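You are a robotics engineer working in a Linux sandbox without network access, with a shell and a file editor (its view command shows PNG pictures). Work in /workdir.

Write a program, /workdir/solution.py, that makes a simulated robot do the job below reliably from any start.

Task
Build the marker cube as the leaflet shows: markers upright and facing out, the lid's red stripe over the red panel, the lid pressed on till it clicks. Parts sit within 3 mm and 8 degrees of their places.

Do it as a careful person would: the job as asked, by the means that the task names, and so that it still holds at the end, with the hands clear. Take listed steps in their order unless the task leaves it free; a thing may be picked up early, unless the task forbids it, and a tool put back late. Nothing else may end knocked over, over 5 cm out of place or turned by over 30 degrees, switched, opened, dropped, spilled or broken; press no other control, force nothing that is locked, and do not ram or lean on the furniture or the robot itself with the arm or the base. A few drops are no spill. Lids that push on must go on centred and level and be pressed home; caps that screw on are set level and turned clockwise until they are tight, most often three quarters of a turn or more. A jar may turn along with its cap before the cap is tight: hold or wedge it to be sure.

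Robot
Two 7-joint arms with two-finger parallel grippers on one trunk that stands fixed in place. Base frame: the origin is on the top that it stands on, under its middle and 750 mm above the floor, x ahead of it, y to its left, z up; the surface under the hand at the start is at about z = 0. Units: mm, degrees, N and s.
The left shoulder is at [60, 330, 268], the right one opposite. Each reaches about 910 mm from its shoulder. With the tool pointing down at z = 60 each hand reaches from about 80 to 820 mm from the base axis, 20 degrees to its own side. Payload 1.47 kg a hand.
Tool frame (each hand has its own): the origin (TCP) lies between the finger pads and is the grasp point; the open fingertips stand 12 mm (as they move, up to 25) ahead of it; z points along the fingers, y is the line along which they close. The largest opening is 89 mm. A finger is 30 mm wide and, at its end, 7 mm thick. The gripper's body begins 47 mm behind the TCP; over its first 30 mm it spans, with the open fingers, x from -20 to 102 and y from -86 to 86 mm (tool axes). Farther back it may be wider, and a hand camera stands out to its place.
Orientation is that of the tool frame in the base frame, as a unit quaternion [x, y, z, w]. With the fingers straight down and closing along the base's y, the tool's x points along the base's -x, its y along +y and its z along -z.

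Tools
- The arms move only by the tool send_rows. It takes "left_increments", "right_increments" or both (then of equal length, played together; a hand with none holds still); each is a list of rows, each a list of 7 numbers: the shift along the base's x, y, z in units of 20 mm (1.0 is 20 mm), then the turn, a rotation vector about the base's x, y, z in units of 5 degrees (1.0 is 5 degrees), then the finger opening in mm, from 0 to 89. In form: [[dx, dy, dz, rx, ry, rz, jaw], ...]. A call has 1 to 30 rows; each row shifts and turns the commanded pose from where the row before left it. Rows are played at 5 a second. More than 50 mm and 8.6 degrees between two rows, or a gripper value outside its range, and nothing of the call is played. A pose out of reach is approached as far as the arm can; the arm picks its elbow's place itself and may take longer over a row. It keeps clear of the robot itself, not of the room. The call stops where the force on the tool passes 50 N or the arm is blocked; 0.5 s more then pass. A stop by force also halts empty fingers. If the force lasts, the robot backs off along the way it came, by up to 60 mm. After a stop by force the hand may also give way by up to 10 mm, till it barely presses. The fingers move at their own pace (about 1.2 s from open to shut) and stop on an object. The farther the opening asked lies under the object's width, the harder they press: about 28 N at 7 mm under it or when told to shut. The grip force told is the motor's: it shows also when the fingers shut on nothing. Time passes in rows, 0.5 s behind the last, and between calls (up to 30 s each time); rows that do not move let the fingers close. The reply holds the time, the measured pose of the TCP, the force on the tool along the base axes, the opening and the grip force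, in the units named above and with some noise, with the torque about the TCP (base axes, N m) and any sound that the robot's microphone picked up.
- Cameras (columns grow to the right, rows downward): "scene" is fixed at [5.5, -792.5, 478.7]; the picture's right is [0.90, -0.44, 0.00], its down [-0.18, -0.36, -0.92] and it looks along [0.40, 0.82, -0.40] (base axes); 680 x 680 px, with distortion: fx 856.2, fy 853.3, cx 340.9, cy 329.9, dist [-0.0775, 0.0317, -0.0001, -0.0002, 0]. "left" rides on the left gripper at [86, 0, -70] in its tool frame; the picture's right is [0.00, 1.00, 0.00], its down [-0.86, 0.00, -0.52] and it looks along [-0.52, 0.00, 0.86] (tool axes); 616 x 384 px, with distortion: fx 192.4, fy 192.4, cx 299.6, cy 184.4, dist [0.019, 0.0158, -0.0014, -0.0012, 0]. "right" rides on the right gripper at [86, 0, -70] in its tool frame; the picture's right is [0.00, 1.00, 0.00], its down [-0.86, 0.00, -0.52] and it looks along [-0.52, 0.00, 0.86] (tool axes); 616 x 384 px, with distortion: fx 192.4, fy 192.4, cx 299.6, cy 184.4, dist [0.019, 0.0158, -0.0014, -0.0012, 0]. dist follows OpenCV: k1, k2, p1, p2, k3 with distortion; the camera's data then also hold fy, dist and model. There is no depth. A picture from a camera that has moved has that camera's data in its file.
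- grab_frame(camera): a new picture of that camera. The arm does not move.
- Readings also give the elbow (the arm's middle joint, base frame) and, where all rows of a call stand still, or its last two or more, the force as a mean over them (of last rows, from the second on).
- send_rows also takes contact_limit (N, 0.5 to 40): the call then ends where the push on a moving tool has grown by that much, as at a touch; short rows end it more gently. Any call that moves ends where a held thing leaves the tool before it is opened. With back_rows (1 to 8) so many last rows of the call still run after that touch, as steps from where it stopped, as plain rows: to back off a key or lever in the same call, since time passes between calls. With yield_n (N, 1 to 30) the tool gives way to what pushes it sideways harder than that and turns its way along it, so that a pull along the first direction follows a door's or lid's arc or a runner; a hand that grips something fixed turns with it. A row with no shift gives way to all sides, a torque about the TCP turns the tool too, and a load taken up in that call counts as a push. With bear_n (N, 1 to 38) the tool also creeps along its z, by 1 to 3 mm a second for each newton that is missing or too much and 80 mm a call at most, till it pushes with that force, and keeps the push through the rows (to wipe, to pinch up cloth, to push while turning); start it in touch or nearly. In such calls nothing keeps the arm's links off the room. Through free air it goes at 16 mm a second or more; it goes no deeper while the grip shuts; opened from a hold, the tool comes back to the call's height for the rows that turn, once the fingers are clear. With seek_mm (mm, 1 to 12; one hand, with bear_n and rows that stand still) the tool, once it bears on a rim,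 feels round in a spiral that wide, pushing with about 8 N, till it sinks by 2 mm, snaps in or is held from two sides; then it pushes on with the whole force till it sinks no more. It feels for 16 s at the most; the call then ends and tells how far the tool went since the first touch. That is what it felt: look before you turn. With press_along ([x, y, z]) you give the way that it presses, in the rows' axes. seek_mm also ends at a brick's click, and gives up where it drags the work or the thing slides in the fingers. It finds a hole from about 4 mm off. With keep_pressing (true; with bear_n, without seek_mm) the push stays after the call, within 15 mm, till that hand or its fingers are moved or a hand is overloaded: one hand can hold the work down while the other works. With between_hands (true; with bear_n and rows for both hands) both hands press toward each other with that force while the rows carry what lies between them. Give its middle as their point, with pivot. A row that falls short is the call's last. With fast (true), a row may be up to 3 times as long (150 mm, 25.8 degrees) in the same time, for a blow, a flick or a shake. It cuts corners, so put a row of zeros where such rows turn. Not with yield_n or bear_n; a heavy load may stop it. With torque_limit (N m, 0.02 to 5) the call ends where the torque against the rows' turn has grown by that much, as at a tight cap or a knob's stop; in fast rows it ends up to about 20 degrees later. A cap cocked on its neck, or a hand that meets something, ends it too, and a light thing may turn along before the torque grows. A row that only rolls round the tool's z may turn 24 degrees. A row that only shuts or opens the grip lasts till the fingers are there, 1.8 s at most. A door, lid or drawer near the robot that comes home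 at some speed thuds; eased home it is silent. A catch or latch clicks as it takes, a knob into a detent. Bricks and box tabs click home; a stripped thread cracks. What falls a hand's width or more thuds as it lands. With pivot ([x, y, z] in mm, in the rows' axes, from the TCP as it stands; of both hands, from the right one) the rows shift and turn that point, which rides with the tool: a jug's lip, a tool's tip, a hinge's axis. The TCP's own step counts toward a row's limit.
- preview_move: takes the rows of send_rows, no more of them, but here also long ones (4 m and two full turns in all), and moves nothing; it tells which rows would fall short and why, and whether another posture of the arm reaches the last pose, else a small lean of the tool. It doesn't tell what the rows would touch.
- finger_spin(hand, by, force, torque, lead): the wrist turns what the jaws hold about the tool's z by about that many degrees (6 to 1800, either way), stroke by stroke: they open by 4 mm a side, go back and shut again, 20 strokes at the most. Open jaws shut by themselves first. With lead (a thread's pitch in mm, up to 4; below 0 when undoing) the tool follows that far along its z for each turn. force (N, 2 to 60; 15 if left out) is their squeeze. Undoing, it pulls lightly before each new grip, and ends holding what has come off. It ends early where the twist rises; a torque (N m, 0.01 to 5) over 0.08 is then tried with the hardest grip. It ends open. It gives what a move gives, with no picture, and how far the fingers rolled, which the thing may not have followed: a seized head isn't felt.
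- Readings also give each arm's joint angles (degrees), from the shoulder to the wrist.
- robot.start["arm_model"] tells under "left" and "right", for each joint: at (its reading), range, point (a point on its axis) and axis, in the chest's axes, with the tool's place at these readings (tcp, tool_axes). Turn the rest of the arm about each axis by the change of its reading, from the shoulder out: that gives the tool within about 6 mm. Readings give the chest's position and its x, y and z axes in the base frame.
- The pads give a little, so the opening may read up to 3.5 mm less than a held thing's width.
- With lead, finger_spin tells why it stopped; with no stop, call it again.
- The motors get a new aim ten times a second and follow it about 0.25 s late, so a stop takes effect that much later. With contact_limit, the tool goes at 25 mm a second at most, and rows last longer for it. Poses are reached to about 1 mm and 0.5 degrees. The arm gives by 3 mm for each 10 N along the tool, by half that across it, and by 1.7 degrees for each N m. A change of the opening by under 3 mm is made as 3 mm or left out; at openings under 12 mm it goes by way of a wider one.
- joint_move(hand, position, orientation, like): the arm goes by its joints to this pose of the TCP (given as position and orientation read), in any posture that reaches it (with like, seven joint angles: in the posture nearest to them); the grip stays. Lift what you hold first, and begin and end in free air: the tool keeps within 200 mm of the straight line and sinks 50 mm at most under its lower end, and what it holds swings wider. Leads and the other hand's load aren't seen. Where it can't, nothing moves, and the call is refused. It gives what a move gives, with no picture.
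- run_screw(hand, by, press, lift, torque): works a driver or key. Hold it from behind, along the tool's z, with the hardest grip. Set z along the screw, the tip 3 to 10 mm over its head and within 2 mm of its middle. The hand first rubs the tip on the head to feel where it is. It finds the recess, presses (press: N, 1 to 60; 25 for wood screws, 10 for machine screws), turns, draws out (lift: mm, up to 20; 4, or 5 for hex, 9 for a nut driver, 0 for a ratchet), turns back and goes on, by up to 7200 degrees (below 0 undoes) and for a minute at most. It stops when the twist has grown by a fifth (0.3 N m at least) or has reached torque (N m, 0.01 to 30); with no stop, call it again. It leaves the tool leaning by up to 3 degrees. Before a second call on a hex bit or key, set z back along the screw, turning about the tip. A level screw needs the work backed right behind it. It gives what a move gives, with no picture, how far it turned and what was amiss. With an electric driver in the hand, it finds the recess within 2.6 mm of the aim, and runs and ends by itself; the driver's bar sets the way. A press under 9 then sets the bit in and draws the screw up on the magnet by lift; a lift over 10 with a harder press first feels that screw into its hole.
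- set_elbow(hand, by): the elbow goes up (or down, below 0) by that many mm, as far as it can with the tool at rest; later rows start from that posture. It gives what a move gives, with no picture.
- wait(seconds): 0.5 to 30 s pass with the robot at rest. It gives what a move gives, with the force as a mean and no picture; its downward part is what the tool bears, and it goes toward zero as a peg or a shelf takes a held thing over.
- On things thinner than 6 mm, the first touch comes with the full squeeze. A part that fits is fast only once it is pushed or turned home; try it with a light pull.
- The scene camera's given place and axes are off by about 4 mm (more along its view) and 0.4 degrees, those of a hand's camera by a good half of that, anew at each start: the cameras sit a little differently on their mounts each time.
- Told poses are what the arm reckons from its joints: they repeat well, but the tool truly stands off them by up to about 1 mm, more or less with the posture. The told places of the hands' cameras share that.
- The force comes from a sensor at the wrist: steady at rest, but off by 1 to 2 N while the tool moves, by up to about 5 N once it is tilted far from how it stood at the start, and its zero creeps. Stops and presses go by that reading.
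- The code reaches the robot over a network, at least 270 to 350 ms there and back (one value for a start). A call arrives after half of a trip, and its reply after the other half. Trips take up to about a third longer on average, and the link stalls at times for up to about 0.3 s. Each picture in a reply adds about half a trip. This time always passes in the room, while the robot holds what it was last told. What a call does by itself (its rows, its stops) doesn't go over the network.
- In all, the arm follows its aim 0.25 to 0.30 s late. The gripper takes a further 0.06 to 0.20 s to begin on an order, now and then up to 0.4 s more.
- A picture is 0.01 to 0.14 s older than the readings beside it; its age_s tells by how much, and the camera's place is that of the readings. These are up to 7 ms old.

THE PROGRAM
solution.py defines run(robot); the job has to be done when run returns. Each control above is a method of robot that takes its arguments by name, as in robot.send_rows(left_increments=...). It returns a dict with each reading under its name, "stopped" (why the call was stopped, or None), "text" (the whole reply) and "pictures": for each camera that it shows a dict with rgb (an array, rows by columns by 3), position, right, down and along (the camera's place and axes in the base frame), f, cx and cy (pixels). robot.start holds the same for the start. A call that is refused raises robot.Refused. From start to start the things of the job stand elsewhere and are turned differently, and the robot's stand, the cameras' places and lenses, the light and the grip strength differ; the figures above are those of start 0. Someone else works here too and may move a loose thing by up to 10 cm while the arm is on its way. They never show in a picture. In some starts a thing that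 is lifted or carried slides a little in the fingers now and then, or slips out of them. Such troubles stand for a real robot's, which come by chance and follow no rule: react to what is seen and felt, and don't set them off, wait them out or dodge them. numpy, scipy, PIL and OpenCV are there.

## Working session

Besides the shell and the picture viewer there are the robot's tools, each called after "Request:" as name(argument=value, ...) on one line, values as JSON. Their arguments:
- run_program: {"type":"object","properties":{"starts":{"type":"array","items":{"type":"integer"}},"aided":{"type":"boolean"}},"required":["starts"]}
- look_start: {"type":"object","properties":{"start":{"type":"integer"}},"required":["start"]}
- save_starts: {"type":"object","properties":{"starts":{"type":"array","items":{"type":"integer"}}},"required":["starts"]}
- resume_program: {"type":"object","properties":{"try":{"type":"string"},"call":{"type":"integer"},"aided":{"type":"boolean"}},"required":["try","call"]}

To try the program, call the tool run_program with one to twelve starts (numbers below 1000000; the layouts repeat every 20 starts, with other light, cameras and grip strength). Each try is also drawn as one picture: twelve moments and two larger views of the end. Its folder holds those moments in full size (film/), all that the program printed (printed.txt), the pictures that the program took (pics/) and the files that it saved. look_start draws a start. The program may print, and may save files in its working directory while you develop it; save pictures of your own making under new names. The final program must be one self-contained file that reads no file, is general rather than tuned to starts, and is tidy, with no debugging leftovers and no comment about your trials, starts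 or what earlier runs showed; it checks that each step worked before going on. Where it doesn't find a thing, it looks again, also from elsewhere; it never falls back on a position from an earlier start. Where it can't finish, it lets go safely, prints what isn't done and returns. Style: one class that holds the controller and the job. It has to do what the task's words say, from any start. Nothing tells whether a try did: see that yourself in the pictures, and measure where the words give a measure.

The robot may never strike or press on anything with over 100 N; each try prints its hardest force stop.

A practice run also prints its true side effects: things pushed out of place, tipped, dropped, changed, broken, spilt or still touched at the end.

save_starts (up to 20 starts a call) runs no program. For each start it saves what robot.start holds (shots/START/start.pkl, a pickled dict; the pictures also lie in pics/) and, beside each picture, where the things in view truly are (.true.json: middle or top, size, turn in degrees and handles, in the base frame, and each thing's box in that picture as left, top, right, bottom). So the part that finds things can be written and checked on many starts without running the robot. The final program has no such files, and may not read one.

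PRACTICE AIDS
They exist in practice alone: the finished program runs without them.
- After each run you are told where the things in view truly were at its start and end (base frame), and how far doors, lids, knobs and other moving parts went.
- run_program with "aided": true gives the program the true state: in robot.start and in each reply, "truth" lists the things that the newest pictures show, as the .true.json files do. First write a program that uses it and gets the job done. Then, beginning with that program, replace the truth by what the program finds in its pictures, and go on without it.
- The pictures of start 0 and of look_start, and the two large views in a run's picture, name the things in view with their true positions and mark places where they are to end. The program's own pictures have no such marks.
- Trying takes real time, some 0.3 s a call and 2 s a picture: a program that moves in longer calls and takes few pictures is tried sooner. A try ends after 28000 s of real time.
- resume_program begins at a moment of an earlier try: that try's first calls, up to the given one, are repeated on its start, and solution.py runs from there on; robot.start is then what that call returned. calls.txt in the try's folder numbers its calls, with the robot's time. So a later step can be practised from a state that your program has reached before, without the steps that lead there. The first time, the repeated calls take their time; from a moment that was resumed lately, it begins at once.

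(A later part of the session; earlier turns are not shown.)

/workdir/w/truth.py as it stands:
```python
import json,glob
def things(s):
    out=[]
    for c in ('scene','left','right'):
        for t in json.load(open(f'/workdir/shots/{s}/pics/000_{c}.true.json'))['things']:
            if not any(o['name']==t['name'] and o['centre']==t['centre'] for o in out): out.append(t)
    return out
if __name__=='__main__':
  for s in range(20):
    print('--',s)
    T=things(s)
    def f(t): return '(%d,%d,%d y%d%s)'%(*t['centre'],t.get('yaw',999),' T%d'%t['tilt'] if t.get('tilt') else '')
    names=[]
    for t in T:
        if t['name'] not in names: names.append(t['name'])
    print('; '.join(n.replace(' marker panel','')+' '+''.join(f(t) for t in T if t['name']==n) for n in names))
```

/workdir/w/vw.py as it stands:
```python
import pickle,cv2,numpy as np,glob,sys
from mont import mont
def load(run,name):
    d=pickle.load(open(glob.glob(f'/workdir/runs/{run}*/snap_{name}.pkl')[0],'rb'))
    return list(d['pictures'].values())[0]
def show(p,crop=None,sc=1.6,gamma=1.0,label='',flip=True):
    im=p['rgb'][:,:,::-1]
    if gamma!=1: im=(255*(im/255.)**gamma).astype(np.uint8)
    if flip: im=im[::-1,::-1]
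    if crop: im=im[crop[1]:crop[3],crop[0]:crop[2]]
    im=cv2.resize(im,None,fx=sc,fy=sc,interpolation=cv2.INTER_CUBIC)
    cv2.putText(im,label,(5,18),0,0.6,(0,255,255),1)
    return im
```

```bash
cd /workdir; cat src/n_job.py; cat w/devhead.py w/full.py w/sum.py w/sl.sh w/ov.py w/ed.py w/tl.py
```

```text
    # ------------------------------------------------------------ planning

    def effort(self, hand, pose, opening, obstacles):
        """How awkward it is for a hand to go down to a pose."""
        return (max(strain(hand, pose), strain(hand, raised(pose, 120))) + (180 - tilt(pose)) / 25
                + crowding(pose, opening, obstacles, self.back))

    def best_seating(self, hand, part, grip, obstacles):
        """The least effort with which a hand puts a part in, and the seat turned to suit it."""
        turned = [part.seat @ turn(z=spin) for spin in seat_turns(part)]
        efforts = [self.effort(hand, self.base.pose @ seat @ grip.pose, grip.opening, obstacles) for seat in turned]
        return min(efforts), turned[np.argmin(efforts)]

    def choose_grip(self, part, hands=HANDS):
        """The hand and the grip that make the least effort of taking a part and putting it in."""
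        obstacles = {hand: obstacle_points(hand, self.bodies(part)) for hand in HANDS}
        plans = []
        for hand, grip in product(hands, grips(part)):
            pose = part.pose @ grip.pose
            failures = sum(tried == hand and np.linalg.norm(step_between(place, pose)) < 35 for tried, place in part.failures)
            effort = self.effort(hand, pose, grip.opening, obstacles[hand])
            plans.append([effort + 0.8 * failures + 6 * grip.steep, hand, grip])
        if not plans:
            part.lost = True
            raise RuntimeError("it lies so that it can't be gripped")
        plans = sorted(plans, key=lambda plan: plan[0])[:20]
        for plan in (plan for plan in plans if not plan[2].steep):
            _, hand, grip = plan
            if grip.spin is not None:
                pose, taking = meeting(hand, part, grip, self.base)
                plan[0] += 2 + strain(hand, pose @ grip.pose) / 3
                hand, grip = OTHER[hand], taking
            plan[0] += self.best_seating(hand, part, grip, obstacles[hand])[0]
        log('plans', [(round(float(c), 1), h[0], round(tool_yaw(part.pose @ g.pose)), g.pitch) for c, h, g in sorted(plans, key=lambda plan: plan[0])[:4]])  #dev
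        return min(plans, key=lambda plan: plan[0])[1:]

    def lookout(self, hand, pose):
        """A pose near the given one, and clear of the bench, with the camera more nearly over the work."""
        pose = raised(pose, max(0, self.clear_height(hand) - 10 - pose[2, 3]))
        shifted = [shift(*aside * heading(tool_yaw(pose))) @ pose for aside in (65, 45, 25, 0)]
        obstacles = obstacle_points(hand, [])
        efforts = [strain(hand, pose) + crowding(pose, self.jaw[hand], obstacles, self.back) for pose in shifted]
        return shifted[np.argmin(efforts + 0.3 * np.arange(4))]

    # ------------------------------------------------------------ taking parts

    def close_on(self, hand, part, grip):
        """Comes down on a part from just short of it, shuts the fingers and checks what they hold."""
        goal = part.pose @ grip.pose
        self.move(hand, goal @ shift(z=-grip.depth - 4))
        self.feel(hand, goal @ shift(z=-grip.depth - 2), goal)
        if (inverse(self.pose(hand)) @ goal)[2, 3] > grip.spare:
            raise RuntimeError("the fingers met something on their way to it")
        self.set_jaw(hand, max(0, grip.width - 10))
        if not max(1, grip.width - 3.5) < self.opening(hand) < grip.width + 2:
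            self.set_jaw(hand, grip.opening)
            raise RuntimeError("the fingers did not close on it properly")
        error = step_between(inverse(grip.pose), inverse(self.pose(hand)) @ part.pose)
        hold = nudged(inverse(grip.pose), error * [1, 0, 1, 0, 1, 0])
        return SimpleNamespace(part=part, grip=grip, hold=hold, width=self.opening(hand),
                               rest=np.eye(4) if grip.spin is None else shift(*-middle(part)[:2]) @ part.pose)

    def pick_up(self, part):
        """Looks at a part from over it and from close by, grips it and lifts it; returns the hand."""
        hand, grip = self.choose_grip(part)
        self.park(OTHER[hand])
        part.failures.append((hand, part.pose @ grip.pose))
        self.jaw[hand] = 89.0
        views = [self.look_from(hand, self.lookout(hand, part.pose @ grip.pose))]
        part.lost = not self.sight(part, views, likenesses(part) if part.kind == "post" else None)
        if not part.lost:
            part.failures.pop()
            hand, grip = self.choose_grip(part, [hand])
            part.failures.append((hand, part.pose @ grip.pose))
            self.jaw[hand] = float(grip.opening)
            self.travel(hand, part.pose @ grip.pose @ shift(z=-grip.depth - 10), self.pose(hand)[2, 3])
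            views.append(self.look(hand))
            part.lost = not self.sight(part, views)
        if part.lost:
            part.failures.pop()
            raise RuntimeError("it is not where it was")
        self.loads[hand] = self.close_on(hand, part, grip)
        part.failures.pop()
        self.move(hand, raised(self.pose(hand), 20), pace=5)
        return hand

    def hand_over(self, giver):
        """Shows a part that is held from the side to the other hand, which takes it from the top."""
        taker, load = OTHER[giver], self.loads[giver]
        part = load.part
        pose, grip = meeting(giver, part, load.grip, self.base)
        shown = pose @ load.grip.pose
        self.travel(giver, tool_pose(shown[:3, 3], tool_yaw(shown)))
        self.move(giver, shown)
        self.jaw[taker] = 89.0
        far = part.pose @ grip.pose @ shift(z=-150)
        self.travel(taker, tool_pose(far[:3, 3], tool_yaw(far)))
        self.move(taker, far)
        self.move(taker, part.pose @ grip.pose @ shift(x=-50, z=-grip.depth - 55))
        others = [gripper_body(self.pose(giver), self.opening(giver))]
        views = [self.look(taker)]
        for close in (False, True):
            if not self.sight(part, views, others=others):
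                raise RuntimeError("it can't be made out in the other hand")
            load.hold = inverse(self.pose(giver)) @ part.pose
            if not close:
                self.jaw[taker] = float(grip.opening)
                self.move(taker, part.pose @ grip.pose @ shift(z=-grip.depth - 10))
                views.append(self.look(taker))
        taken = self.close_on(taker, part, grip)
        self.let_go(giver)
        self.loads[taker] = taken
        self.move(giver, self.pose(giver) @ shift(z=-70))
        self.move(giver, tool_pose(self.pose(giver)[:3, 3] + (0, 60 * SIDE[giver], 0), tool_yaw(shown)))
        self.park(giver)
        self.move(taker, tool_pose(self.pose(taker)[:3, 3], tool_yaw(far)))
        return taker

    def set_down(self, hand):
        """Puts the load down on bare table, where there is room and both arms reach it well."""
        load, bodies = self.loads[hand], self.bodies()
        obstacles = obstacle_points(hand, bodies)

        def awkwardness(spot):
            room = min(gap(spot, body.pose) - np.linalg.norm(body.shape.high[:2]) for body in bodies)
            return gap(spot, self.pose(hand)) / 10 + max(0, 110 - room) + max(0, 260 - gap(spot, shift(*SHOULDERS[hand])))

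        spot = min(self.spots or [shift(200)], key=awkwardness)
        goals = [spot @ turn(z=yaw) @ load.rest @ inverse(load.hold) for yaw in range(0, 360, 20)]
        goal = min(goals, key=lambda goal: self.effort(hand, goal, load.grip.opening, obstacles))
        self.park(OTHER[hand])
        self.travel(hand, raised(goal, 30))
        self.feel(hand, raised(goal, -15))
        self.let_go(hand)
        self.move(hand, self.pose(hand) @ shift(z=-load.grip.depth - 10), pace=10)
        self.lift(hand)

    # ------------------------------------------------------------ putting parts in

    def over_seat(self, hand, seat, height, nudge=(0, 0)):
        """The hand's pose that has its load so high over the seat."""
        return self.base.pose @ shift(*nudge, height) @ seat @ inverse(self.loads[hand].hold)

    def shifted_over_seat(self, hand, seat, height, nudge):
        """The same by a shift alone, which puts the load's foot right however the hand leans."""
        foot = (self.pose(hand) @ self.loads[hand].hold)[:3, 3]
        return shift(*(apply(self.base.pose @ seat, (*nudge, height)) - foot)) @ self.pose(hand)

    def aim(self, hand, views):
        """Takes one more picture and fits both the load and the base to it."""
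        views.append(self.look(hand))
        self.sight_load(hand, views[-1])
        if not self.sight(self.base, views):
            self.search(self.base, hand)
            raise RuntimeError("the base is not where it was")

    def height_over(self, part, seat):
        return (inverse(self.base.pose @ seat) @ part.pose)[2, 3]

    def lower(self, hand, seat):
        """Lowers the load till it touches; while it rests on an edge, tries again a little to the side."""
        part = self.loads[hand].part
        kind = KINDS[part.kind]
        for nudge in NUDGES:
            self.feel(hand, *(self.shifted_over_seat(hand, seat, height, nudge) for height in (kind.entry + 3.5, -8)))
            height = self.height_over(part, seat)
            log('INSERT', part.name, np.round(nudge, 1), 'height', height, (inverse(self.base.pose @ seat) @ part.pose)[:2, 3])  #dev
            if part.kind == "weight" and height > kind.home:
                self.press(hand, bear_n=6, seek_mm=3)
                log('SEEK', part.name, 'height', self.height_over(part, seat), (inverse(self.base.pose @ seat) @ part.pose)[:2, 3])  #dev
                break
            if height < kind.home or abs(height - kind.entry) > 12:
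                break
            self.move(hand, self.shifted_over_seat(hand, seat, max(height, kind.entry) + 6, nudge), pace=10)
        return self.height_over(part, seat) < kind.home

    def put_in(self, hand):
        """Brings the load over its seat, lowers it till it is home, and lets go."""
        load = self.loads[hand]
        part, entry = load.part, KINDS[load.part.kind].entry
        self.park(OTHER[hand])
        seat = self.best_seating(hand, part, load.grip, obstacle_points(hand, self.bodies()))[1]
        self.travel(hand, self.lookout(hand, self.over_seat(hand, seat, entry)))
        views = []
        self.aim(hand, views)
        self.move(hand, self.over_seat(hand, seat, ROD_TOP + 18 - seat[2, 3]))
        if part.kind == "weight":
            self.move(hand, self.over_seat(hand, seat, entry + 18))
        self.aim(hand, views)
        self.feel(hand, self.over_seat(hand, seat, entry + 14), self.over_seat(hand, seat, entry + 7))
        if not self.lower(hand, seat):
            raise RuntimeError("it does not go in")
        if part.kind == "lid":
            self.press_lid(hand)
        self.let_go(hand)
        part.pose, part.lost = self.base.pose @ seat, True
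        self.lift(hand)
        if not self.seated(part, [self.look(hand)]):
            raise RuntimeError("it is not seen in its seat")

    def press_lid(self, hand):
        for force in (30, 38):
            self.press(hand, 3, bear_n=force)
            if self.reading.get("heard"):
                return
        raise RuntimeError("it does not click")

    def seated(self, part, views):
        """Whether the views show a part in its seat; if so, it counts as a piece of the base from now on."""
        others = [body for body in self.bodies(self.base) if body is not part]
        whole = at(self.base, self.base.pose)
        whole.shape = shape(self.base.shape.solids + placed(part.shape.solids, part.seat))
        whole = settled(whole, views, others)
        others.append(at(self.base, whole.pose))
        expected = at(part, whole.pose @ part.seat)
        fitted = fit(expected, views, others, [1, 1, 4, 1, 1, 4], (4, 2.5, 1.5))
        error = step_between(expected.pose, fitted.pose)
        amiss = fitted.seen > 20 and (fitted.score < 0.4 or np.linalg.norm(error[:2]) > 2.5 or error[2] > 3.5)
        log('check', part.name, 'whole', whole.quality, step_between(self.base.pose, whole.pose).round(1), 'part', agreement(expected, views, others), fitted.score, fitted.seen, error)  #dev
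        if whole.quality > CONFIRMED and agreement(expected, views, others) > 0.5 and not amiss:
            self.base.pose, self.base.shape, part.mounted = whole.pose, whole.shape, True
        return part.mounted

    # ------------------------------------------------------------ the job

    def recover(self):
        """Opens empty fingers and draws both hands back from the work."""
        for hand in HANDS:
            with suppress(RuntimeError):
                if hand not in self.loads and self.jaw[hand] < 20:
                    self.set_jaw(hand, 22)
                self.lift(hand)

    def mount(self, part):
        taken = [other.seat for other in self.parts if other.mounted]
        part.seat = next(seat for seat in seats(part) if not any(np.allclose(seat, other) for other in taken))
        for _ in range(ATTEMPTS):
            log('====', part.name)  #dev
            try:
                if part.lost or part.pose is None:
                    self.search(part, "left" if part.pose is None or part.pose[1, 3] > 0 else "right")
                if part.mounted:
                    return
                hand = next(iter(self.loads), None) or self.pick_up(part)
                if self.loads[hand].grip.steep:
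                    self.set_down(hand)
                    continue
                if self.loads[hand].grip.spin is not None:
                    hand = self.hand_over(hand)
                self.put_in(hand)
                return
            except RuntimeError as trouble:
                print(f"{part.name}: {trouble}")
                log('TROUBLE', part.name, trouble)  #dev
                self.recover()
        raise RuntimeError(f"the {part.name} could not be put in")

    def build(self):
        try:
            self.survey()
            for part in self.parts:
                self.mount(part)
            print("The marker cube is built.")
        except (RuntimeError, self.robot.Refused) as trouble:
            print(f"Stopped: {trouble}. Not in place:", ", ".join(part.name for part in self.parts if not part.mounted))
        for hand in HANDS:
            with suppress(RuntimeError, self.robot.Refused):
                if hand in self.loads:
                    self.set_down(hand)
                self.park(hand)


def run(robot):
    CubeBuilder(robot).build()
import pickle as _pk, time as _time
np.set_printoptions(precision=2,suppress=True,linewidth=200)
_print=print
def print(*a): log('PRINT',*a)
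_LOG=[None,0]; _TRUTH=[None]
def log(*a):
    if _LOG[0] is None: _LOG[0]=open('log.txt','a')
    _print(*[round(x,2) if isinstance(x,float) else x for x in a],file=_LOG[0],flush=True)
def P(p):
    if p is None: return None
    return '(%.2f %.2f %.2f y%.1f t%.1f)'%(*p[:3,3],bearing(p[:,0]),tilt(p))
def log_move(s,hand,opt):
    r=s.reading; e=step_between(getattr(s,'goal',s.pose(hand)),s.pose(hand))
    log('  mv%d %s t%.0f'%(s.robot.n if hasattr(s.robot,'n') else 0,hand[0],r['time']),np.array(r[hand+'_position']),'y%.0f'%tool_yaw(s.pose(hand)),'e',e.round(1),'F',np.array(r[hand+'_ft_force']),'o',r[hand+'_opening'],r[hand+'_grasp_force'],'J',np.round(r[hand+'_joint angles']).astype(int).tolist(),opt or '',r['stopped'] or '',*[(k,v) for k,v in r.items() if 'sound' in k or 'heard' in k])
def log_view(s,hand,view,picture):
    _LOG[1]+=1
    _pk.dump(dict(truth=_TRUTH[0],picture=picture,camera=view.camera,tool=view.gripper.pose,opening=s.opening(hand),hand=hand,loads=[(l.name,l.pose) for l in view.loads],
        bodies=[(b.name,b.pose,getattr(b,'mounted',0)) for b in [s.base,*s.parts]]),open('v%03d.pkl'%_LOG[1],'wb'))
    log('  view',_LOG[1],hand)
class Counting:
    def __init__(s,r): s.r=r; s.n=0; s.start=r.start; s.Refused=r.Refused
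    def __getattr__(s,k):
        f=getattr(s.r,k)
        def g(**kw):
            s.n+=1; r=f(**kw)
            if k=='grab_frame': _TRUTH[0]=r.get('truth')
            if k!='grab_frame': open('texts.txt','a').write('--%d %s\n%s\n'%(s.n,k,'\n'.join(l for l in r['text'].split('\n') if not l.startswith(('left_','right_','chest','time')))))
            return r
        return g
def run(robot):
    CubeBuilder(Counting(robot)).build()
import sys,glob,re
for d in sorted(glob.glob(f'/workdir/runs/{sys.argv[1]}*')):
    try: L=open(d+'/log.txt').read().split('\n')
    except FileNotFoundError: print(d,'no log'); continue
    o=[]; view=0; call=0; ins=0; seek=''; pr=''
    for l in L:
        if l.startswith('  view'): view=int(l.split()[1])
        m=re.match(r'  mv(\d+)',l)
        if m: call=int(m.group(1))
        if l.startswith('TROUBLE'): o.append('\n   c%d v%d %s'%(call,view,l[8:]))
        if l.startswith('INSERT'): ins+=1
        if l.startswith('SEEK'): seek+='s'
        if l.startswith('PRINT'): pr=l[6:130]
        if l.startswith('check'):
            q=re.search(r'whole (\S+) .* part (\S+) (\S+) (\S+)',l).groups()
            o.append(' %s%s%s%s'%(l[6:8],'#%d'%ins if ins>1 else '',seek,'(q%s/%s/%s/%s)'%q if float(q[0])<.6 or float(q[1])<.65 or (float(q[2])<.6 and int(q[3])>20) else '')); ins=0; seek=''
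        if l.startswith('spot') and 'None' in l: o.append(' [%s]'%l)
        if l.startswith('calibrate') and float(l.split()[-1])<.93: o.append(' [cal %s]'%l.split()[-1])
    print(d.split('/')[-1],'c%d v%d'%(call,view),''.join(o),'=>',pr)
#!/bin/bash
# short log
sed -E "s/ F \[[^]]*\]//; s/  +/ /g; s/; the comm.*//; s/\{'contact_limit': ([0-9.]+)\}/c\1/; s/stopped in row [0-9]+ \([a-z ]*\): the force on the tool changed by as much as was asked/TOUCH/; s/, /,/g" "$@"
# overlay of logged views: python ov.py run cols scale crop ids  (loads + bodies)
from core import *
SH={}
def shape_of(n):
    if not SH:
        SH['base']=base_shape()
        for p in make_parts(): SH[p.name]=p.shape
    return SH[n]
def getv(run,n):
    d=pickle.load(open(glob.glob(f'/workdir/runs/{run}*/v{n:03d}.pkl')[0],'rb'))
    loads=[SimpleNamespace(name=a,shape=shape_of(a),pose=p) for a,p in d['loads']]
    v=make_view(d['picture'],d['camera'],gripper_body(d['tool'],d['opening'])); v.d=d
    bodies=[SimpleNamespace(name=a,shape=shape_of(a),pose=p) for a,p,m in d['bodies'] if p is not None and not any(a==l.name and np.linalg.norm(p[:3,3]-l.pose[:3,3])<12 for l in loads)]
    return v,loads,bodies
if __name__=='__main__':
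    run,cols,sc=sys.argv[1],int(sys.argv[2]),float(sys.argv[3]); crop=None if sys.argv[4]=='-' else tuple(map(int,sys.argv[4].split(',')))
    ims=[]
    for n in sys.argv[5:]:
        v,loads,bodies=getv(run,int(n)); ims.append(overlay(v,loads or bodies,bodies if loads else (),sc=sc,crop=crop,label=n))
    mont(ims,cols,'/tmp/a.png')
def edit(p,*pairs):
    p='/workdir/src/'+p; s=open(p).read()
    for a,b in pairs:
        if isinstance(a,tuple):
            i=s.index(a[0]); j=s.index(a[1],i) if a[1] else len(s); s=s[:i]+b+s[j:]
        else:
            assert a in s,(p,a); s=s.replace(a,b)
    open(p,'w').write(s)
# truth of the load in tool frame per view: python tl.py run [first last]
from core import *
run=sys.argv[1]; a,b=(int(sys.argv[2]),int(sys.argv[3])) if len(sys.argv)>3 else (1,999)
H={'weight':20,'post':40,'panel':37,'lid':10.5}
for f in sorted(glob.glob(f'/workdir/runs/{run}*/v*.pkl')):
    n=int(f[-7:-4])
    if not a<=n<=b: continue
    d=pickle.load(open(f,'rb'))
    for name,p in d['loads']:
        k=name.split()[-1]; m=apply(p,[0,0,H[k]])
        c=[t for t in d['truth'] or [] if k in t['name'] and 'centre' in t and (k!='panel' or name.split()[0] in t['name'])]
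        if not c: print(n,name,'no truth'); continue
        t=min(c,key=lambda t:np.linalg.norm(np.array(t['centre'])-m))
        print(n,name,'true-believed',(np.array(t['centre'])-m).round(1),'tool',((np.array(t['centre'])-m)@d['tool'][:3,:3]).round(1),t['yaw'],t['tilt'])
```

```bash
cd /workdir; python w/sum.py 018; grep -v '^  mv' runs/018_start229/log.txt | sed -n 18,110p | cut -c1-200
```

```text
018_start220 c438 v84  br brs st co(q0.84/0.56/0.97/123) co co#4 co ye gr bl#3 re(q0.52/0.95/0.0/0)
   c420 v81 lid it does not go in li#8 => The marker cube is built.
018_start223 c478 v90 
   c123 v25 brass weight it slipped out of the fingers br(q0.86/0.12/0.0/4) br br st co co co co ye gr bl re li => The marker cube is built.
018_start224 c455 v84  br br
   c141 v30 steel weight the right arm fell short
   c144 v30 steel weight the right arm fell short
   c149 v30 steel weight the right arm fell short
   c153 v30 steel weight the right arm fell short st co co(q0.87/0.51/1.0/146) co co ye gr bl re li#4 => The marker cube is built.
018_start227 c425 v85  br
   c121 v27 brass weight it slipped out of the fingers br st co co(q0.86/0.55/0.96/141) co#2 co ye gr bl re li#2(q0.58/0.71/1.0/267) => The marker cube is built.
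018_start228 c428 v85  br br sts co co#2(q0.86/0.46/0.94/143)
   c234 v47 corner post it is not seen in its seat co(q0.81/0.61/0.97/86) co co ye gr bl re li#3 => The marker cube is built.
018_start229 c211 v50  br
   c119 v27 brass weight it slipped out of the fingers
   c138 v32 brass weight it is not where it was
   c154 v36 brass weight it is not where it was
   c169 v40 brass weight it is not where it was
   c187 v45 brass weight it is not where it was
   c206 v50 brass weight it is not where it was => Stopped: the brass weight could not be put in. Not in place: brass weight, steel weight, corner post, corner post, corner po
018_start232 c395 v82  br br st co co co co ye gr bl re li#2 => The marker cube is built.
018_start233 c495 v97 
   c89 v22 brass weight it slipped out of the fingers br br
   c163 v37 steel weight it slipped out of the fingers
   c201 v42 steel weight it slipped out of the fingers sts co co(q0.87/0.53/0.99/144) co co ye gr#2 bl re li => The marker cube is built.
018_start234 c554 v113  [cal 0.18] br br st co co co
   c321 v64 corner post it is not where it was
   c335 v68 corner post it is not where it was
   c351 v72 corner post it is not where it was
   c365 v76 corner post it is not where it was
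   c379 v80 corner post it is not where it was co ye#4 gr bl re li#5 => The marker cube is built.
018_start239 c397 v80  br brs st co co co co ye gr bl re li#2 => The marker cube is built.
  view 16 left
  view 17 left
  view 18 left
  view 19 left
  view 20 left
calibrate left [ 0.02 -1.   -3.77 -0.07 -0.04 -0.03] (312.45 -95.98 0.00 y179.0 t0.0) 0.97
spot lid ('(298.17 -277.34 7.82 y40.8 t0.0)', 0.89)
spot red panel ('(370.04 -408.31 7.32 y-89.9 t0.0)', 0.76)
spot blue panel ('(259.70 -408.47 7.42 y-90.6 t0.0)', 0.68)
spot green panel ('(425.23 -409.06 7.08 y-89.5 t0.0)', 0.66)
spot yellow panel ('(314.89 -408.32 7.96 y-90.0 t0.0)', 0.75)
spot corner post ('(399.83 211.46 8.36 y0.6 t0.0)', 0.84)
spot corner post ('(399.91 155.43 8.19 y0.3 t0.0)', 0.86)
spot corner post ('(399.68 267.56 7.74 y0.3 t0.0)', 0.84)
spot corner post ('(399.51 323.79 7.54 y-1.2 t0.0)', 0.85)
spot steel weight ('(199.96 135.58 10.45 y-89.9 t90.0)', 0.86)
spot brass weight ('(375.48 372.41 10.52 y177.7 t90.0)', 0.91)
spot brass weight ('(437.77 265.76 7.58 y5.2 t0.0)', 0.89)
spots 157
==== brass weight
plans [(1.5, 'l', -175, 0), (1.9, 'l', -190, 0), (3.1, 'l', -160, 0), (3.8, 'l', -145, 0)]
  view 21 left
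sight brass weight (437.71 265.26 7.93 y3.1 t0.0) moved [-0.1 -0.5  0.4  0.  -0.  -2.2] q 0.7 0.74 39
plans [(1.2, 'l', -177, 0), (2.8, 'l', -147, 0), (3.1, 'l', -162, 0), (3.5, 'l', 33, 0)]
  view 22 left
sight brass weight (437.22 265.40 8.00 y0.9 t0.0) moved [-0.5  0.1  0.1 -0.   0.  -2.1] q 0.8 0.83 96
  view 23 left
load [-0.18  0.04 -0.07 -0.02 -0.35 -0.  ] slide 0 0.94 0.94 1.0 27
sight base (312.50 -96.05 -0.20 y179.0 t0.0) moved [ 0.  -0.1 -0.2 -0.   0.  -0.1] q 0.9 1.0 534
  view 24 left
load [-0.18  0.   -0.09 -0.01 -0.35  0.  ] slide 0 0.97 0.97 1.0 22
sight base (312.52 -96.05 0.05 y179.0 t0.0) moved [ 0.   0.   0.2  0.  -0.  -0. ] q 0.86 1.0 1078
INSERT brass weight [0 0] height -0.09 [0.35 0.35]
  view 25 left
check brass weight whole 0.87 [ 0.   0.  -0.3 -0.   0.   0. ] part 0.97 1.0 24 [ 0.36 -0.02 -0.45  0.02 -0.07  0.  ]
==== brass weight
plans [(3.2, 'l', -92, 's0'), (4.0, 'l', 88, 's0'), (7.4, 'l', -92, 's-20'), (8.3, 'l', -92, 's-35')]
  view 26 left
sight brass weight (375.41 371.82 10.49 y177.9 t90.0) moved [-0.1 -0.6 -0.  -0.   0.   0.2] q 0.88 0.91 92
plans [(3.2, 'l', -92, 's0'), (4.0, 'l', 88, 's0'), (7.4, 'l', -92, 's-20'), (8.3, 'l', -92, 's-35')]
  view 27 left
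sight brass weight (375.66 371.81 10.46 y177.9 t90.0) moved [ 0.2 -0.  -0.   0.  -0.   0. ] q 0.94 0.96 189
PRINT brass weight: it slipped out of the fingers
TROUBLE brass weight it slipped out of the fingers
==== brass weight
  view 28 left
  view 29 left
  view 30 left
spot brass weight ('(285.44 168.50 0.10 y-4.3 t0.0)', 0.54)
plans [(0.9, 'l', -259, 0), (0.9, 'r', -64, 0), (0.9, 'l', 86, 0), (0.9, 'l', -244, 0)]
  view 31 left
sight brass weight (285.44 168.96 0.02 y0.9 t0.0) moved [ 0.   0.5 -0.1  0.   0.   5.2] q 0.45 0.47 40
plans [(0.9, 'l', -269, 0), (0.9, 'l', -254, 0), (0.9, 'l', 76, 0), (1.0, 'l', -239, 0)]
  view 32 left
sight brass weight (284.75 169.94 -6.88 y-3.0 t0.3) moved [-0.7  1.  -6.9  0.3 -0.1 -3.9] q 0.38 0.41 90
PRINT brass weight: it is not where it was
TROUBLE brass weight it is not where it was
==== brass weight
  view 33 left
  view 34 left
  view 35 left
spot brass weight ('(286.02 168.50 0.08 y-1.3 t0.0)', 0.52)
plans [(0.9, 'l', 89, 0), (0.9, 'l', -256, 0), (0.9, 'r', -61, 0), (0.9, 'r', -76, 0)]
  view 36 left
sight brass weight (285.40 168.83 0.03 y2.1 t0.0) moved [-0.6  0.3 -0.1  0.   0.   3.4] q 0.43 0.45 40
PRINT brass weight: it is not where it was
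TROUBLE brass weight it is not where it was
==== brass weight
  view 37 left
  view 38 left
  view 39 left
spot brass weight ('(286.27 168.71 0.05 y-0.1 t0.0)', 0.55)
plans [(0.9, 'l', 90, 0), (0.9, 'l', -255, 0), (0.9, 'r', -60, 0), (0.9, 'r', -75, 0)]
  view 40 left
sight brass weight (285.73 168.66 0.03 y3.4 t0.0) moved [-0.5 -0.1 -0.   0.   0.   3.6] q 0.44 0.46 39
PRINT brass weight: it is not where it was
TROUBLE brass weight it is not where it was
==== brass weight
  view 41 left
  view 42 left
  view 43 left
spot brass weight ('(286.49 167.97 7.99 y2.1 t0.0)', 0.48)
plans [(0.9, 'l', -268, 0), (0.9, 'l', -253, 0), (0.9, 'r', -58, 0), (0.9, 'r', -73, 0)]
  view 44 left
sight brass weight (285.88 167.29 8.01 y2.5 t0.0) moved [-0.6 -0.7  0.   0.   0.   0.4] q 0.47 0.5 40
plans [(0.9, 'l', -267, 0), (0.9, 'l', -252, 0), (0.9, 'l', 78, 0), (1.0, 'l', -237, 0)]
  view 45 left
sight brass weight (285.89 167.24 7.92 y2.0 t0.0) moved [ 0.  -0.  -0.1  0.  -0.  -0.5] q 0.29 0.33 98
PRINT brass weight: it is not where it was
TROUBLE brass weight it is not where it was
==== brass weight
  view 46 left
  view 47 left
```

```bash
cd /workdir; cat w/core.py; cd w; python ov.py 018_start229 3 1 - 27 28 29 30 31 32; grep -n 'mv11[5-9]\|mv12[0-2]' ../runs/018_start229/log.txt | bash sl.sh | cut -c1-200
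```

```text
import glob
for _f in sorted(glob.glob('/workdir/src/[a-h]_*.py')): exec(compile(open(_f).read(),_f,'exec'))
import sys
from vw import load, show, mont
from truth import things
def cam_of(p):
    T=np.eye(4); T[:3,:3]=Rotation.from_matrix(np.array([p['right'],p['down'],p['along']]).T).as_matrix(); T[:3,3]=p['position']; return T
def rawview(p): return SimpleNamespace(rgb=p['rgb'].astype(np.float32),camera=cam_of(p),focal=np.array([p['f'],p['fy']]),centre=np.array([p['cx'],p['cy']]),dist=np.array(p['dist']))
_T={}
def truth_bodies(s):
    out=[]
    T=list(things(s%20))
    if s%20==0: T.append(dict(name='steel weight',centre=[157,207,28],yaw=0,tilt=0))
    if s%20==3: T.append(dict(name='blue marker panel',centre=[210,-208,45],yaw=-90,tilt=0))
    for t in T:
        n=t['name']
        if 'yaw' not in t: continue
        P=shift(*t['centre'])@turn(z=t['yaw'])
        if n not in _T:
            if n=='cube base': _T[n]=base_shape()
            elif 'weight' in n: _T[n]=weight_shape(YELLOW if 'brass' in n else DARK)
            elif 'post' in n: _T[n]=post_shape()
            elif 'panel' in n: _T[n]=panel_shape(dict(red=RED,green=GREEN,blue=BLUE,yellow=YELLOW)[n.split()[0]])
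            elif n=='cube lid': _T[n]=lid_shape()
            else: continue
        sh=_T[n]
        if t['tilt']==90: P=P@turn(x=90)
        out.append(SimpleNamespace(name=n,shape=sh,pose=P@shift(z=-sh.high[2]/2),tilt=t['tilt']))
    return out
import pickle
def mount_of(start,h):
    T=np.eye(4); T[:3,:3]=Rotation.from_quat(start[h+'_orientation']).as_matrix(); T[:3,3]=start[h+'_position']
    return inverse(T)@cam_of(start['pictures'][h])
def mkview(p,mount,opening=89,corr=np.eye(4)):
    c=cam_of(p); v=make_view(p,c@corr,gripper_body(c@inverse(mount),opening)); v.told=c; return v
def overlay(v,bodies,others=(),sc=3,pad=25,grip=False,label='',gamma=0.7,crop=None):
    im=(255*(v.rgb[:,:,::-1]/255.)**gamma).astype(np.uint8)
    if grip:
        yy,xx=np.mgrid[:384,:616]; d,c,o=cast([v.gripper],v.camera[:3,3],pixel_rays(v,np.stack([xx,yy],-1)))
        im[(o==0).reshape(384,616),2]=150
    im=cv2.resize(im,None,fx=sc,fy=sc,interpolation=cv2.INTER_CUBIC); allp=[]
    for b in bodies:
        e=outline(v,b,[o for o in list(bodies)+list(others) if o is not b])
        if not len(e.local): continue
        px=project(v,apply(b.pose,e.local)); match_edges(e,px,1.5); er=edge_errors(e,b.pose); allp.append(px)
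        for p,w,r in zip(px,e.weight,er): cv2.circle(im,tuple(((p+.5)*sc-.5).round().astype(int).tolist()),1,(0,255,0) if w>.2 and abs(r)<1 else (255,0,255),-1)
    if crop is not None: lo,hi=np.array(crop[:2]),np.array(crop[2:])
    elif allp and not grip: a=np.vstack(allp); lo=np.maximum(a.min(0)-pad,0); hi=a.max(0)+pad
    else: lo,hi=np.array([0,0]),np.array([616,384])
    im=im[int(lo[1]*sc):int(hi[1]*sc),int(lo[0]*sc):int(hi[0]*sc)][::-1,::-1].copy()
    cv2.putText(im,label,(3,14),0,0.5,(0,255,255),1); return im
np.set_printoptions(precision=2,suppress=True,linewidth=200)
147: mv115 l t207 [376.8 385. 29. ] y-92 e [-0.1 0.4 0.3 0.1 -0.1 0.3] o 21.6 25.0 J [20,-2,-30,160,-3,22,81] 
148: mv116 l t208 [376.9 385.1 48.8] y-92 e [ 0.1 0.1 -0.2 0. 0. 0. ] o 21.6 26.1 J [18,-7,-30,159,-8,27,84] 
149: mv117 l t210 [376.2 384.6 157.3] y-92 e [-0.7 -0.5 0.1 0. 0.2 0. ] o 21.6 25.0 J [17,-27,-26,152,-14,53,90] 
150: mv118 l t213 [324.4 255.9 169.6] y-180 e [ 0.5 0.5 0.4 0. 0.3 -0.1] o 21.6 25.7 J [43,-40,-26,158,-19,60,32] 
151: mv119 l t216 [281.6 149.7 179.3] y-253 e [10.7 24. -1.9 -0.2 0.1 16.6] o 11.6 0.0 J [70,-39,-29,155,-21,62,-17] stopped in row 10 (left hand): the held thing left the tool
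154: mv120 l t217 [281.6 149.8 179.1] y-253 e [10.7 24.1 -2.1 -0.2 0.1 16.6] o 21.6 0.2 J [70,-39,-30,155,-21,62,-17] 
156: mv121 l t220 [312.4 162.2 202.7] y56 e [ 0.5 0.7 0.1 -0.1 -0. -0. ] o 21.6 0.2 J [80,-43,-41,149,-28,69,-66] 
157: mv122 l t222 [312.1 161.9 202.3] y56 e [ 0.2 0.4 -0.3 -0. 0. -0. ] o 21.6 0.1 J [40,-32,-6,150,-4,62,-88] elbow 
```

View /tmp/a.png

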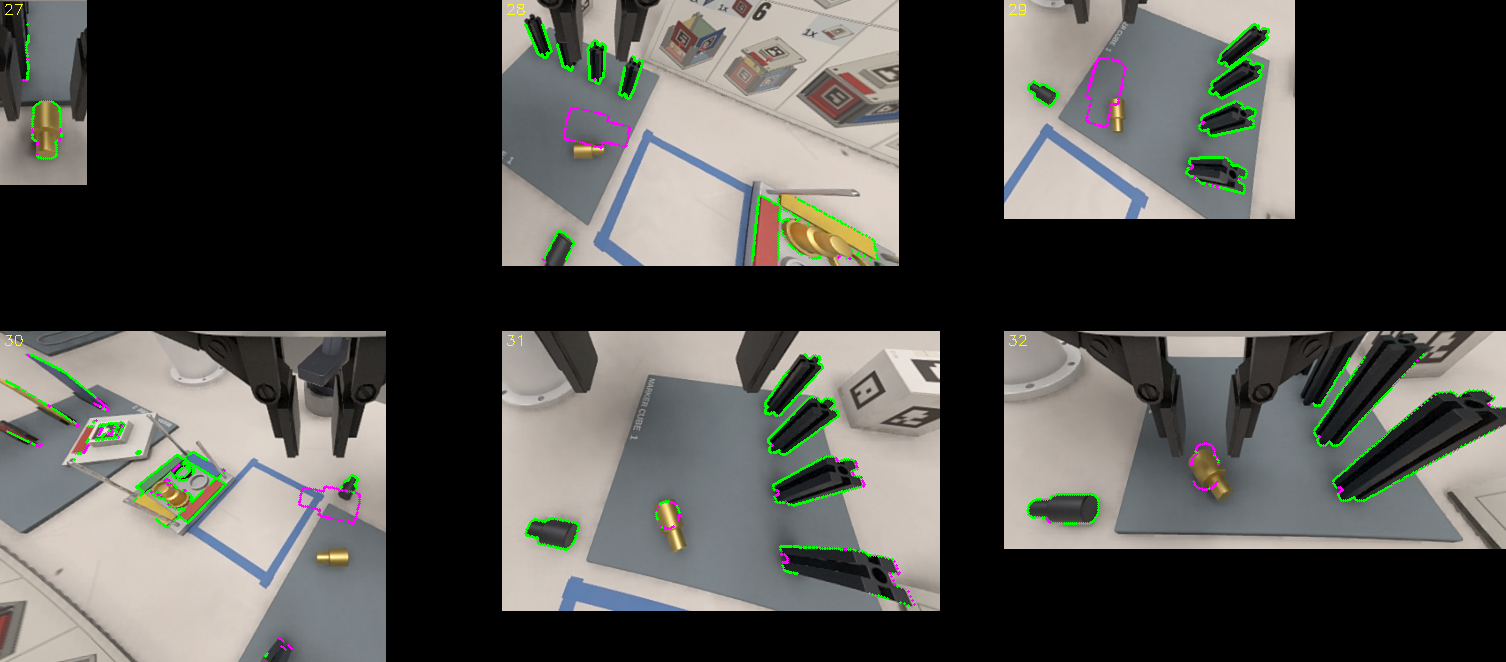

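```bash
cd /workdir; grep -H 'TROUBLE.*slipped' runs/*/log.txt | sed 's/runs.//; s/.log.txt//'; echo; grep -l 'left the tool' runs/*/texts.txt | tr '\n' ' '; echo; grep -H '^load' runs/01[3-8]*/log.txt | awk '{for(i=1;i<=NF;i++) if($i=="slide" && ($(i+1)>1||$(i+1)<-1)) print}' | cut -c1-150 | head -60; grep -v '^  mv' runs/018_start234/log.txt | grep -n 'view 63' 
```

```text
015_start203:TROUBLE steel weight it slipped out of the fingers
015_start219:TROUBLE brass weight it slipped out of the fingers
018_start223:TROUBLE brass weight it slipped out of the fingers
018_start227:TROUBLE brass weight it slipped out of the fingers
018_start229:TROUBLE brass weight it slipped out of the fingers
018_start233:TROUBLE brass weight it slipped out of the fingers
018_start233:TROUBLE steel weight it slipped out of the fingers
018_start233:TROUBLE steel weight it slipped out of the fingers

runs/007_start1/texts.txt runs/015_start203/texts.txt runs/015_start219/texts.txt runs/018_start223/texts.txt runs/018_start227/texts.txt runs/018_start229/texts.txt runs/018_start233/texts.txt 
runs/018_start220/log.txt:load [-0.66  0.34  3.39 -0.19  0.04  0.04] slide 3 0.79 0.18 0.95 84
runs/018_start223/log.txt:load [-0.07 -0.15 -0.46  0.02 -0.09 -0.  ] slide -2 0.83 0.35 1.0 27
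runs/018_start223/log.txt:load [ 0.02 -0.15  5.52  0.07  0.15 -0.02] slide 6 0.72 0.01 1.0 76
runs/018_start224/log.txt:load [-0.34 -0.11  5.67 -0.05 -0.07 -0.04] slide 6 0.56 0.43 0.95 84
runs/018_start227/log.txt:load [ 0.51  0.17 -1.53 -0.06  0.25  0.03] slide -2 0.53 0.36 1.0 67
runs/018_start227/log.txt:load [-0.22  0.08  2.96  0.    0.16  0.02] slide 3 0.77 0.04 1.0 33
runs/018_start232/log.txt:load [-0.44  0.11 14.17 -0.12 -0.25  0.  ] slide 14 0.84 0.03 1.0 52
runs/018_start232/log.txt:load [-0.06 -0.13  2.42  0.08 -0.09 -0.01] slide 2 0.86 0.03 1.0 72
runs/018_start233/log.txt:load [-0.3   0.09 -1.56 -0.02  0.19 -0.  ] slide -2 0.81 0.23 1.0 28
runs/018_start233/log.txt:load [-0.26 -0.01  1.45 -0.02  0.06 -0.  ] slide 2 0.79 0.1 0.99 89
runs/018_start239/log.txt:load [ 0.63 -0.01  5.24  0.02 -0.    0.01] slide 5 0.62 0.44 0.99 82
runs/018_start239/log.txt:load [ 0.67  0.06 -0.64  0.02  0.01  0.03] slide -6 0.65 0.14 0.93 14
153:  view 63 left
```

```bash
cd /workdir; grep -v '^  mv' runs/018_start234/log.txt | awk '/view 62/{f=1} f{print} /view 86/{exit}' | cut -c1-170; grep '^spot' runs/018_start234/log.txt | head -20; cd w; python ov.py 018_start234 3 1 0,0,616,384 64 65 66 67 68 84
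```

```text
  view 62 left
load [ 0.18  0.22 -0.55 -0.16  0.08  0.03] slide 0 0.94 0.94 1.0 79
sight base (237.99 -10.98 -0.18 y112.6 t0.0) moved [-0.  -0.1 -0.1  0.   0.   0. ] q 0.84 0.97 839
INSERT corner post [0 0] height -0.13 [ 0.09 -0.5 ]
  view 63 left
check corner post whole 0.83 [ 0.2 -0.1  0.2  0.   0.  -0.1] part 0.87 1.0 133 [-0.18  0.84 -2.15 -0.48 -0.15 -0.02]
==== corner post
plans [(0.9, 'l', -268, 0), (1.0, 'l', -178, 0), (2.0, 'l', -88, 0), (2.7, 'r', -88, -20)]
  view 64 left
sight corner post (389.92 255.18 8.08 y92.2 t0.0) moved [-0.4  0.2 -0.2 -0.   0.  -0.2] q 0.44 0.63 43
PRINT corner post: it is not where it was
TROUBLE corner post it is not where it was
==== corner post
  view 65 left
  view 66 left
  view 67 left
spot corner post ('(390.26 255.01 8.19 y2.2 t0.0)', 0.62)
plans [(0.9, 'l', -268, 0), (1.0, 'l', -178, 0), (2.0, 'l', -88, 0), (2.7, 'r', -88, -20)]
  view 68 left
sight corner post (389.97 255.25 8.08 y1.9 t0.0) moved [-0.3  0.2 -0.1 -0.  -0.  -0.3] q 0.44 0.63 43
PRINT corner post: it is not where it was
TROUBLE corner post it is not where it was
==== corner post
  view 69 left
  view 70 left
  view 71 left
spot corner post ('(390.24 254.86 8.18 y2.4 t0.0)', 0.62)
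plans [(0.9, 'l', -268, 0), (1.0, 'l', -178, 0), (2.0, 'l', -88, 0), (2.7, 'r', -88, -20)]
  view 72 left
sight corner post (390.09 255.11 8.10 y2.5 t0.0) moved [-0.2  0.3 -0.1 -0.   0.   0.1] q 0.45 0.64 42
PRINT corner post: it is not where it was
TROUBLE corner post it is not where it was
==== corner post
  view 73 left
  view 74 left
  view 75 left
spot corner post ('(390.11 255.10 8.10 y2.1 t0.0)', 0.62)
plans [(0.9, 'l', -268, 0), (1.0, 'l', -178, 0), (1.9, 'l', -88, 0), (2.7, 'r', -88, -20)]
  view 76 left
sight corner post (389.93 255.07 8.08 y2.7 t0.0) moved [-0.2 -0.  -0.   0.   0.   0.6] q 0.42 0.62 42
PRINT corner post: it is not where it was
TROUBLE corner post it is not where it was
==== corner post
  view 77 left
  view 78 left
  view 79 left
spot corner post ('(390.10 254.95 8.09 y2.2 t0.0)', 0.62)
plans [(0.9, 'l', -268, 0), (1.0, 'l', -178, 0), (2.0, 'l', -88, 0), (2.7, 'r', -88, -20)]
  view 80 left
sight corner post (390.24 255.33 8.08 y2.1 t0.0) moved [ 0.1  0.4 -0.   0.  -0.  -0.1] q 0.43 0.62 42
PRINT corner post: it is not where it was
TROUBLE corner post it is not where it was
==== corner post
  view 81 left
  view 82 left
  view 83 left
spot corner post ('(390.30 255.09 8.12 y1.5 t0.0)', 0.62)
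plans [(0.9, 'l', -269, 0), (1.0, 'l', -179, 0), (1.9, 'l', -89, 0), (2.7, 'r', -89, -20)]
  view 84 left
sight corner post (389.94 255.40 8.08 y1.2 t0.0) moved [-0.4  0.3 -0.  -0.  -0.  -0.3] q 0.47 0.67 43
plans [(0.9, 'l', -269, 0), (1.0, 'l', -179, 0), (1.9, 'l', -89, 0), (2.7, 'l', -269, 20)]
  view 85 left
sight corner post (390.21 255.27 7.96 y1.8 t0.0) moved [ 0.3 -0.1 -0.1 -0.  -0.   0.6] q 0.76 0.91 212
  view 86 left
spot base ('(314.00 -26.33 6.06 y112.2 t0.0)', 0.8)
spot base ('(240.64 -10.49 0.68 y112.6 t0.0)', 0.91)
spot lid ('(400.41 -173.83 8.27 y2.6 t0.0)', 0.86)
spot red panel ('(370.45 -308.13 7.82 y-89.6 t0.0)', 0.75)
spot blue panel ('(260.17 -308.00 7.68 y-90.1 t0.0)', 0.79)
spot green panel ('(425.29 -307.74 7.91 y-90.1 t0.0)', 0.69)
spot yellow panel ('(315.17 -307.05 7.87 y-89.7 t0.0)', 0.83)
spot corner post ('(390.34 254.96 8.32 y92.4 t0.0)', 0.87)
spot corner post ('(385.45 423.52 8.13 y-4.6 t0.0)', 0.8)
spot corner post ('(388.53 310.95 8.32 y0.9 t0.0)', 0.79)
spot corner post ('(387.40 367.86 7.75 y-1.6 t0.0)', 0.82)
spot steel weight ('(197.79 252.90 10.51 y-93.3 t90.0)', 0.8)
spot brass weight ('(445.30 414.68 8.13 y2.4 t0.0)', 0.84)
spot brass weight ('(345.48 310.74 7.99 y-0.9 t0.0)', 0.82)
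spots 160
spot corner post ('(390.26 255.01 8.19 y2.2 t0.0)', 0.62)
spot corner post ('(390.24 254.86 8.18 y2.4 t0.0)', 0.62)
spot corner post ('(390.11 255.10 8.10 y2.1 t0.0)', 0.62)
spot corner post ('(390.10 254.95 8.09 y2.2 t0.0)', 0.62)
spot corner post ('(390.30 255.09 8.12 y1.5 t0.0)', 0.62)
```

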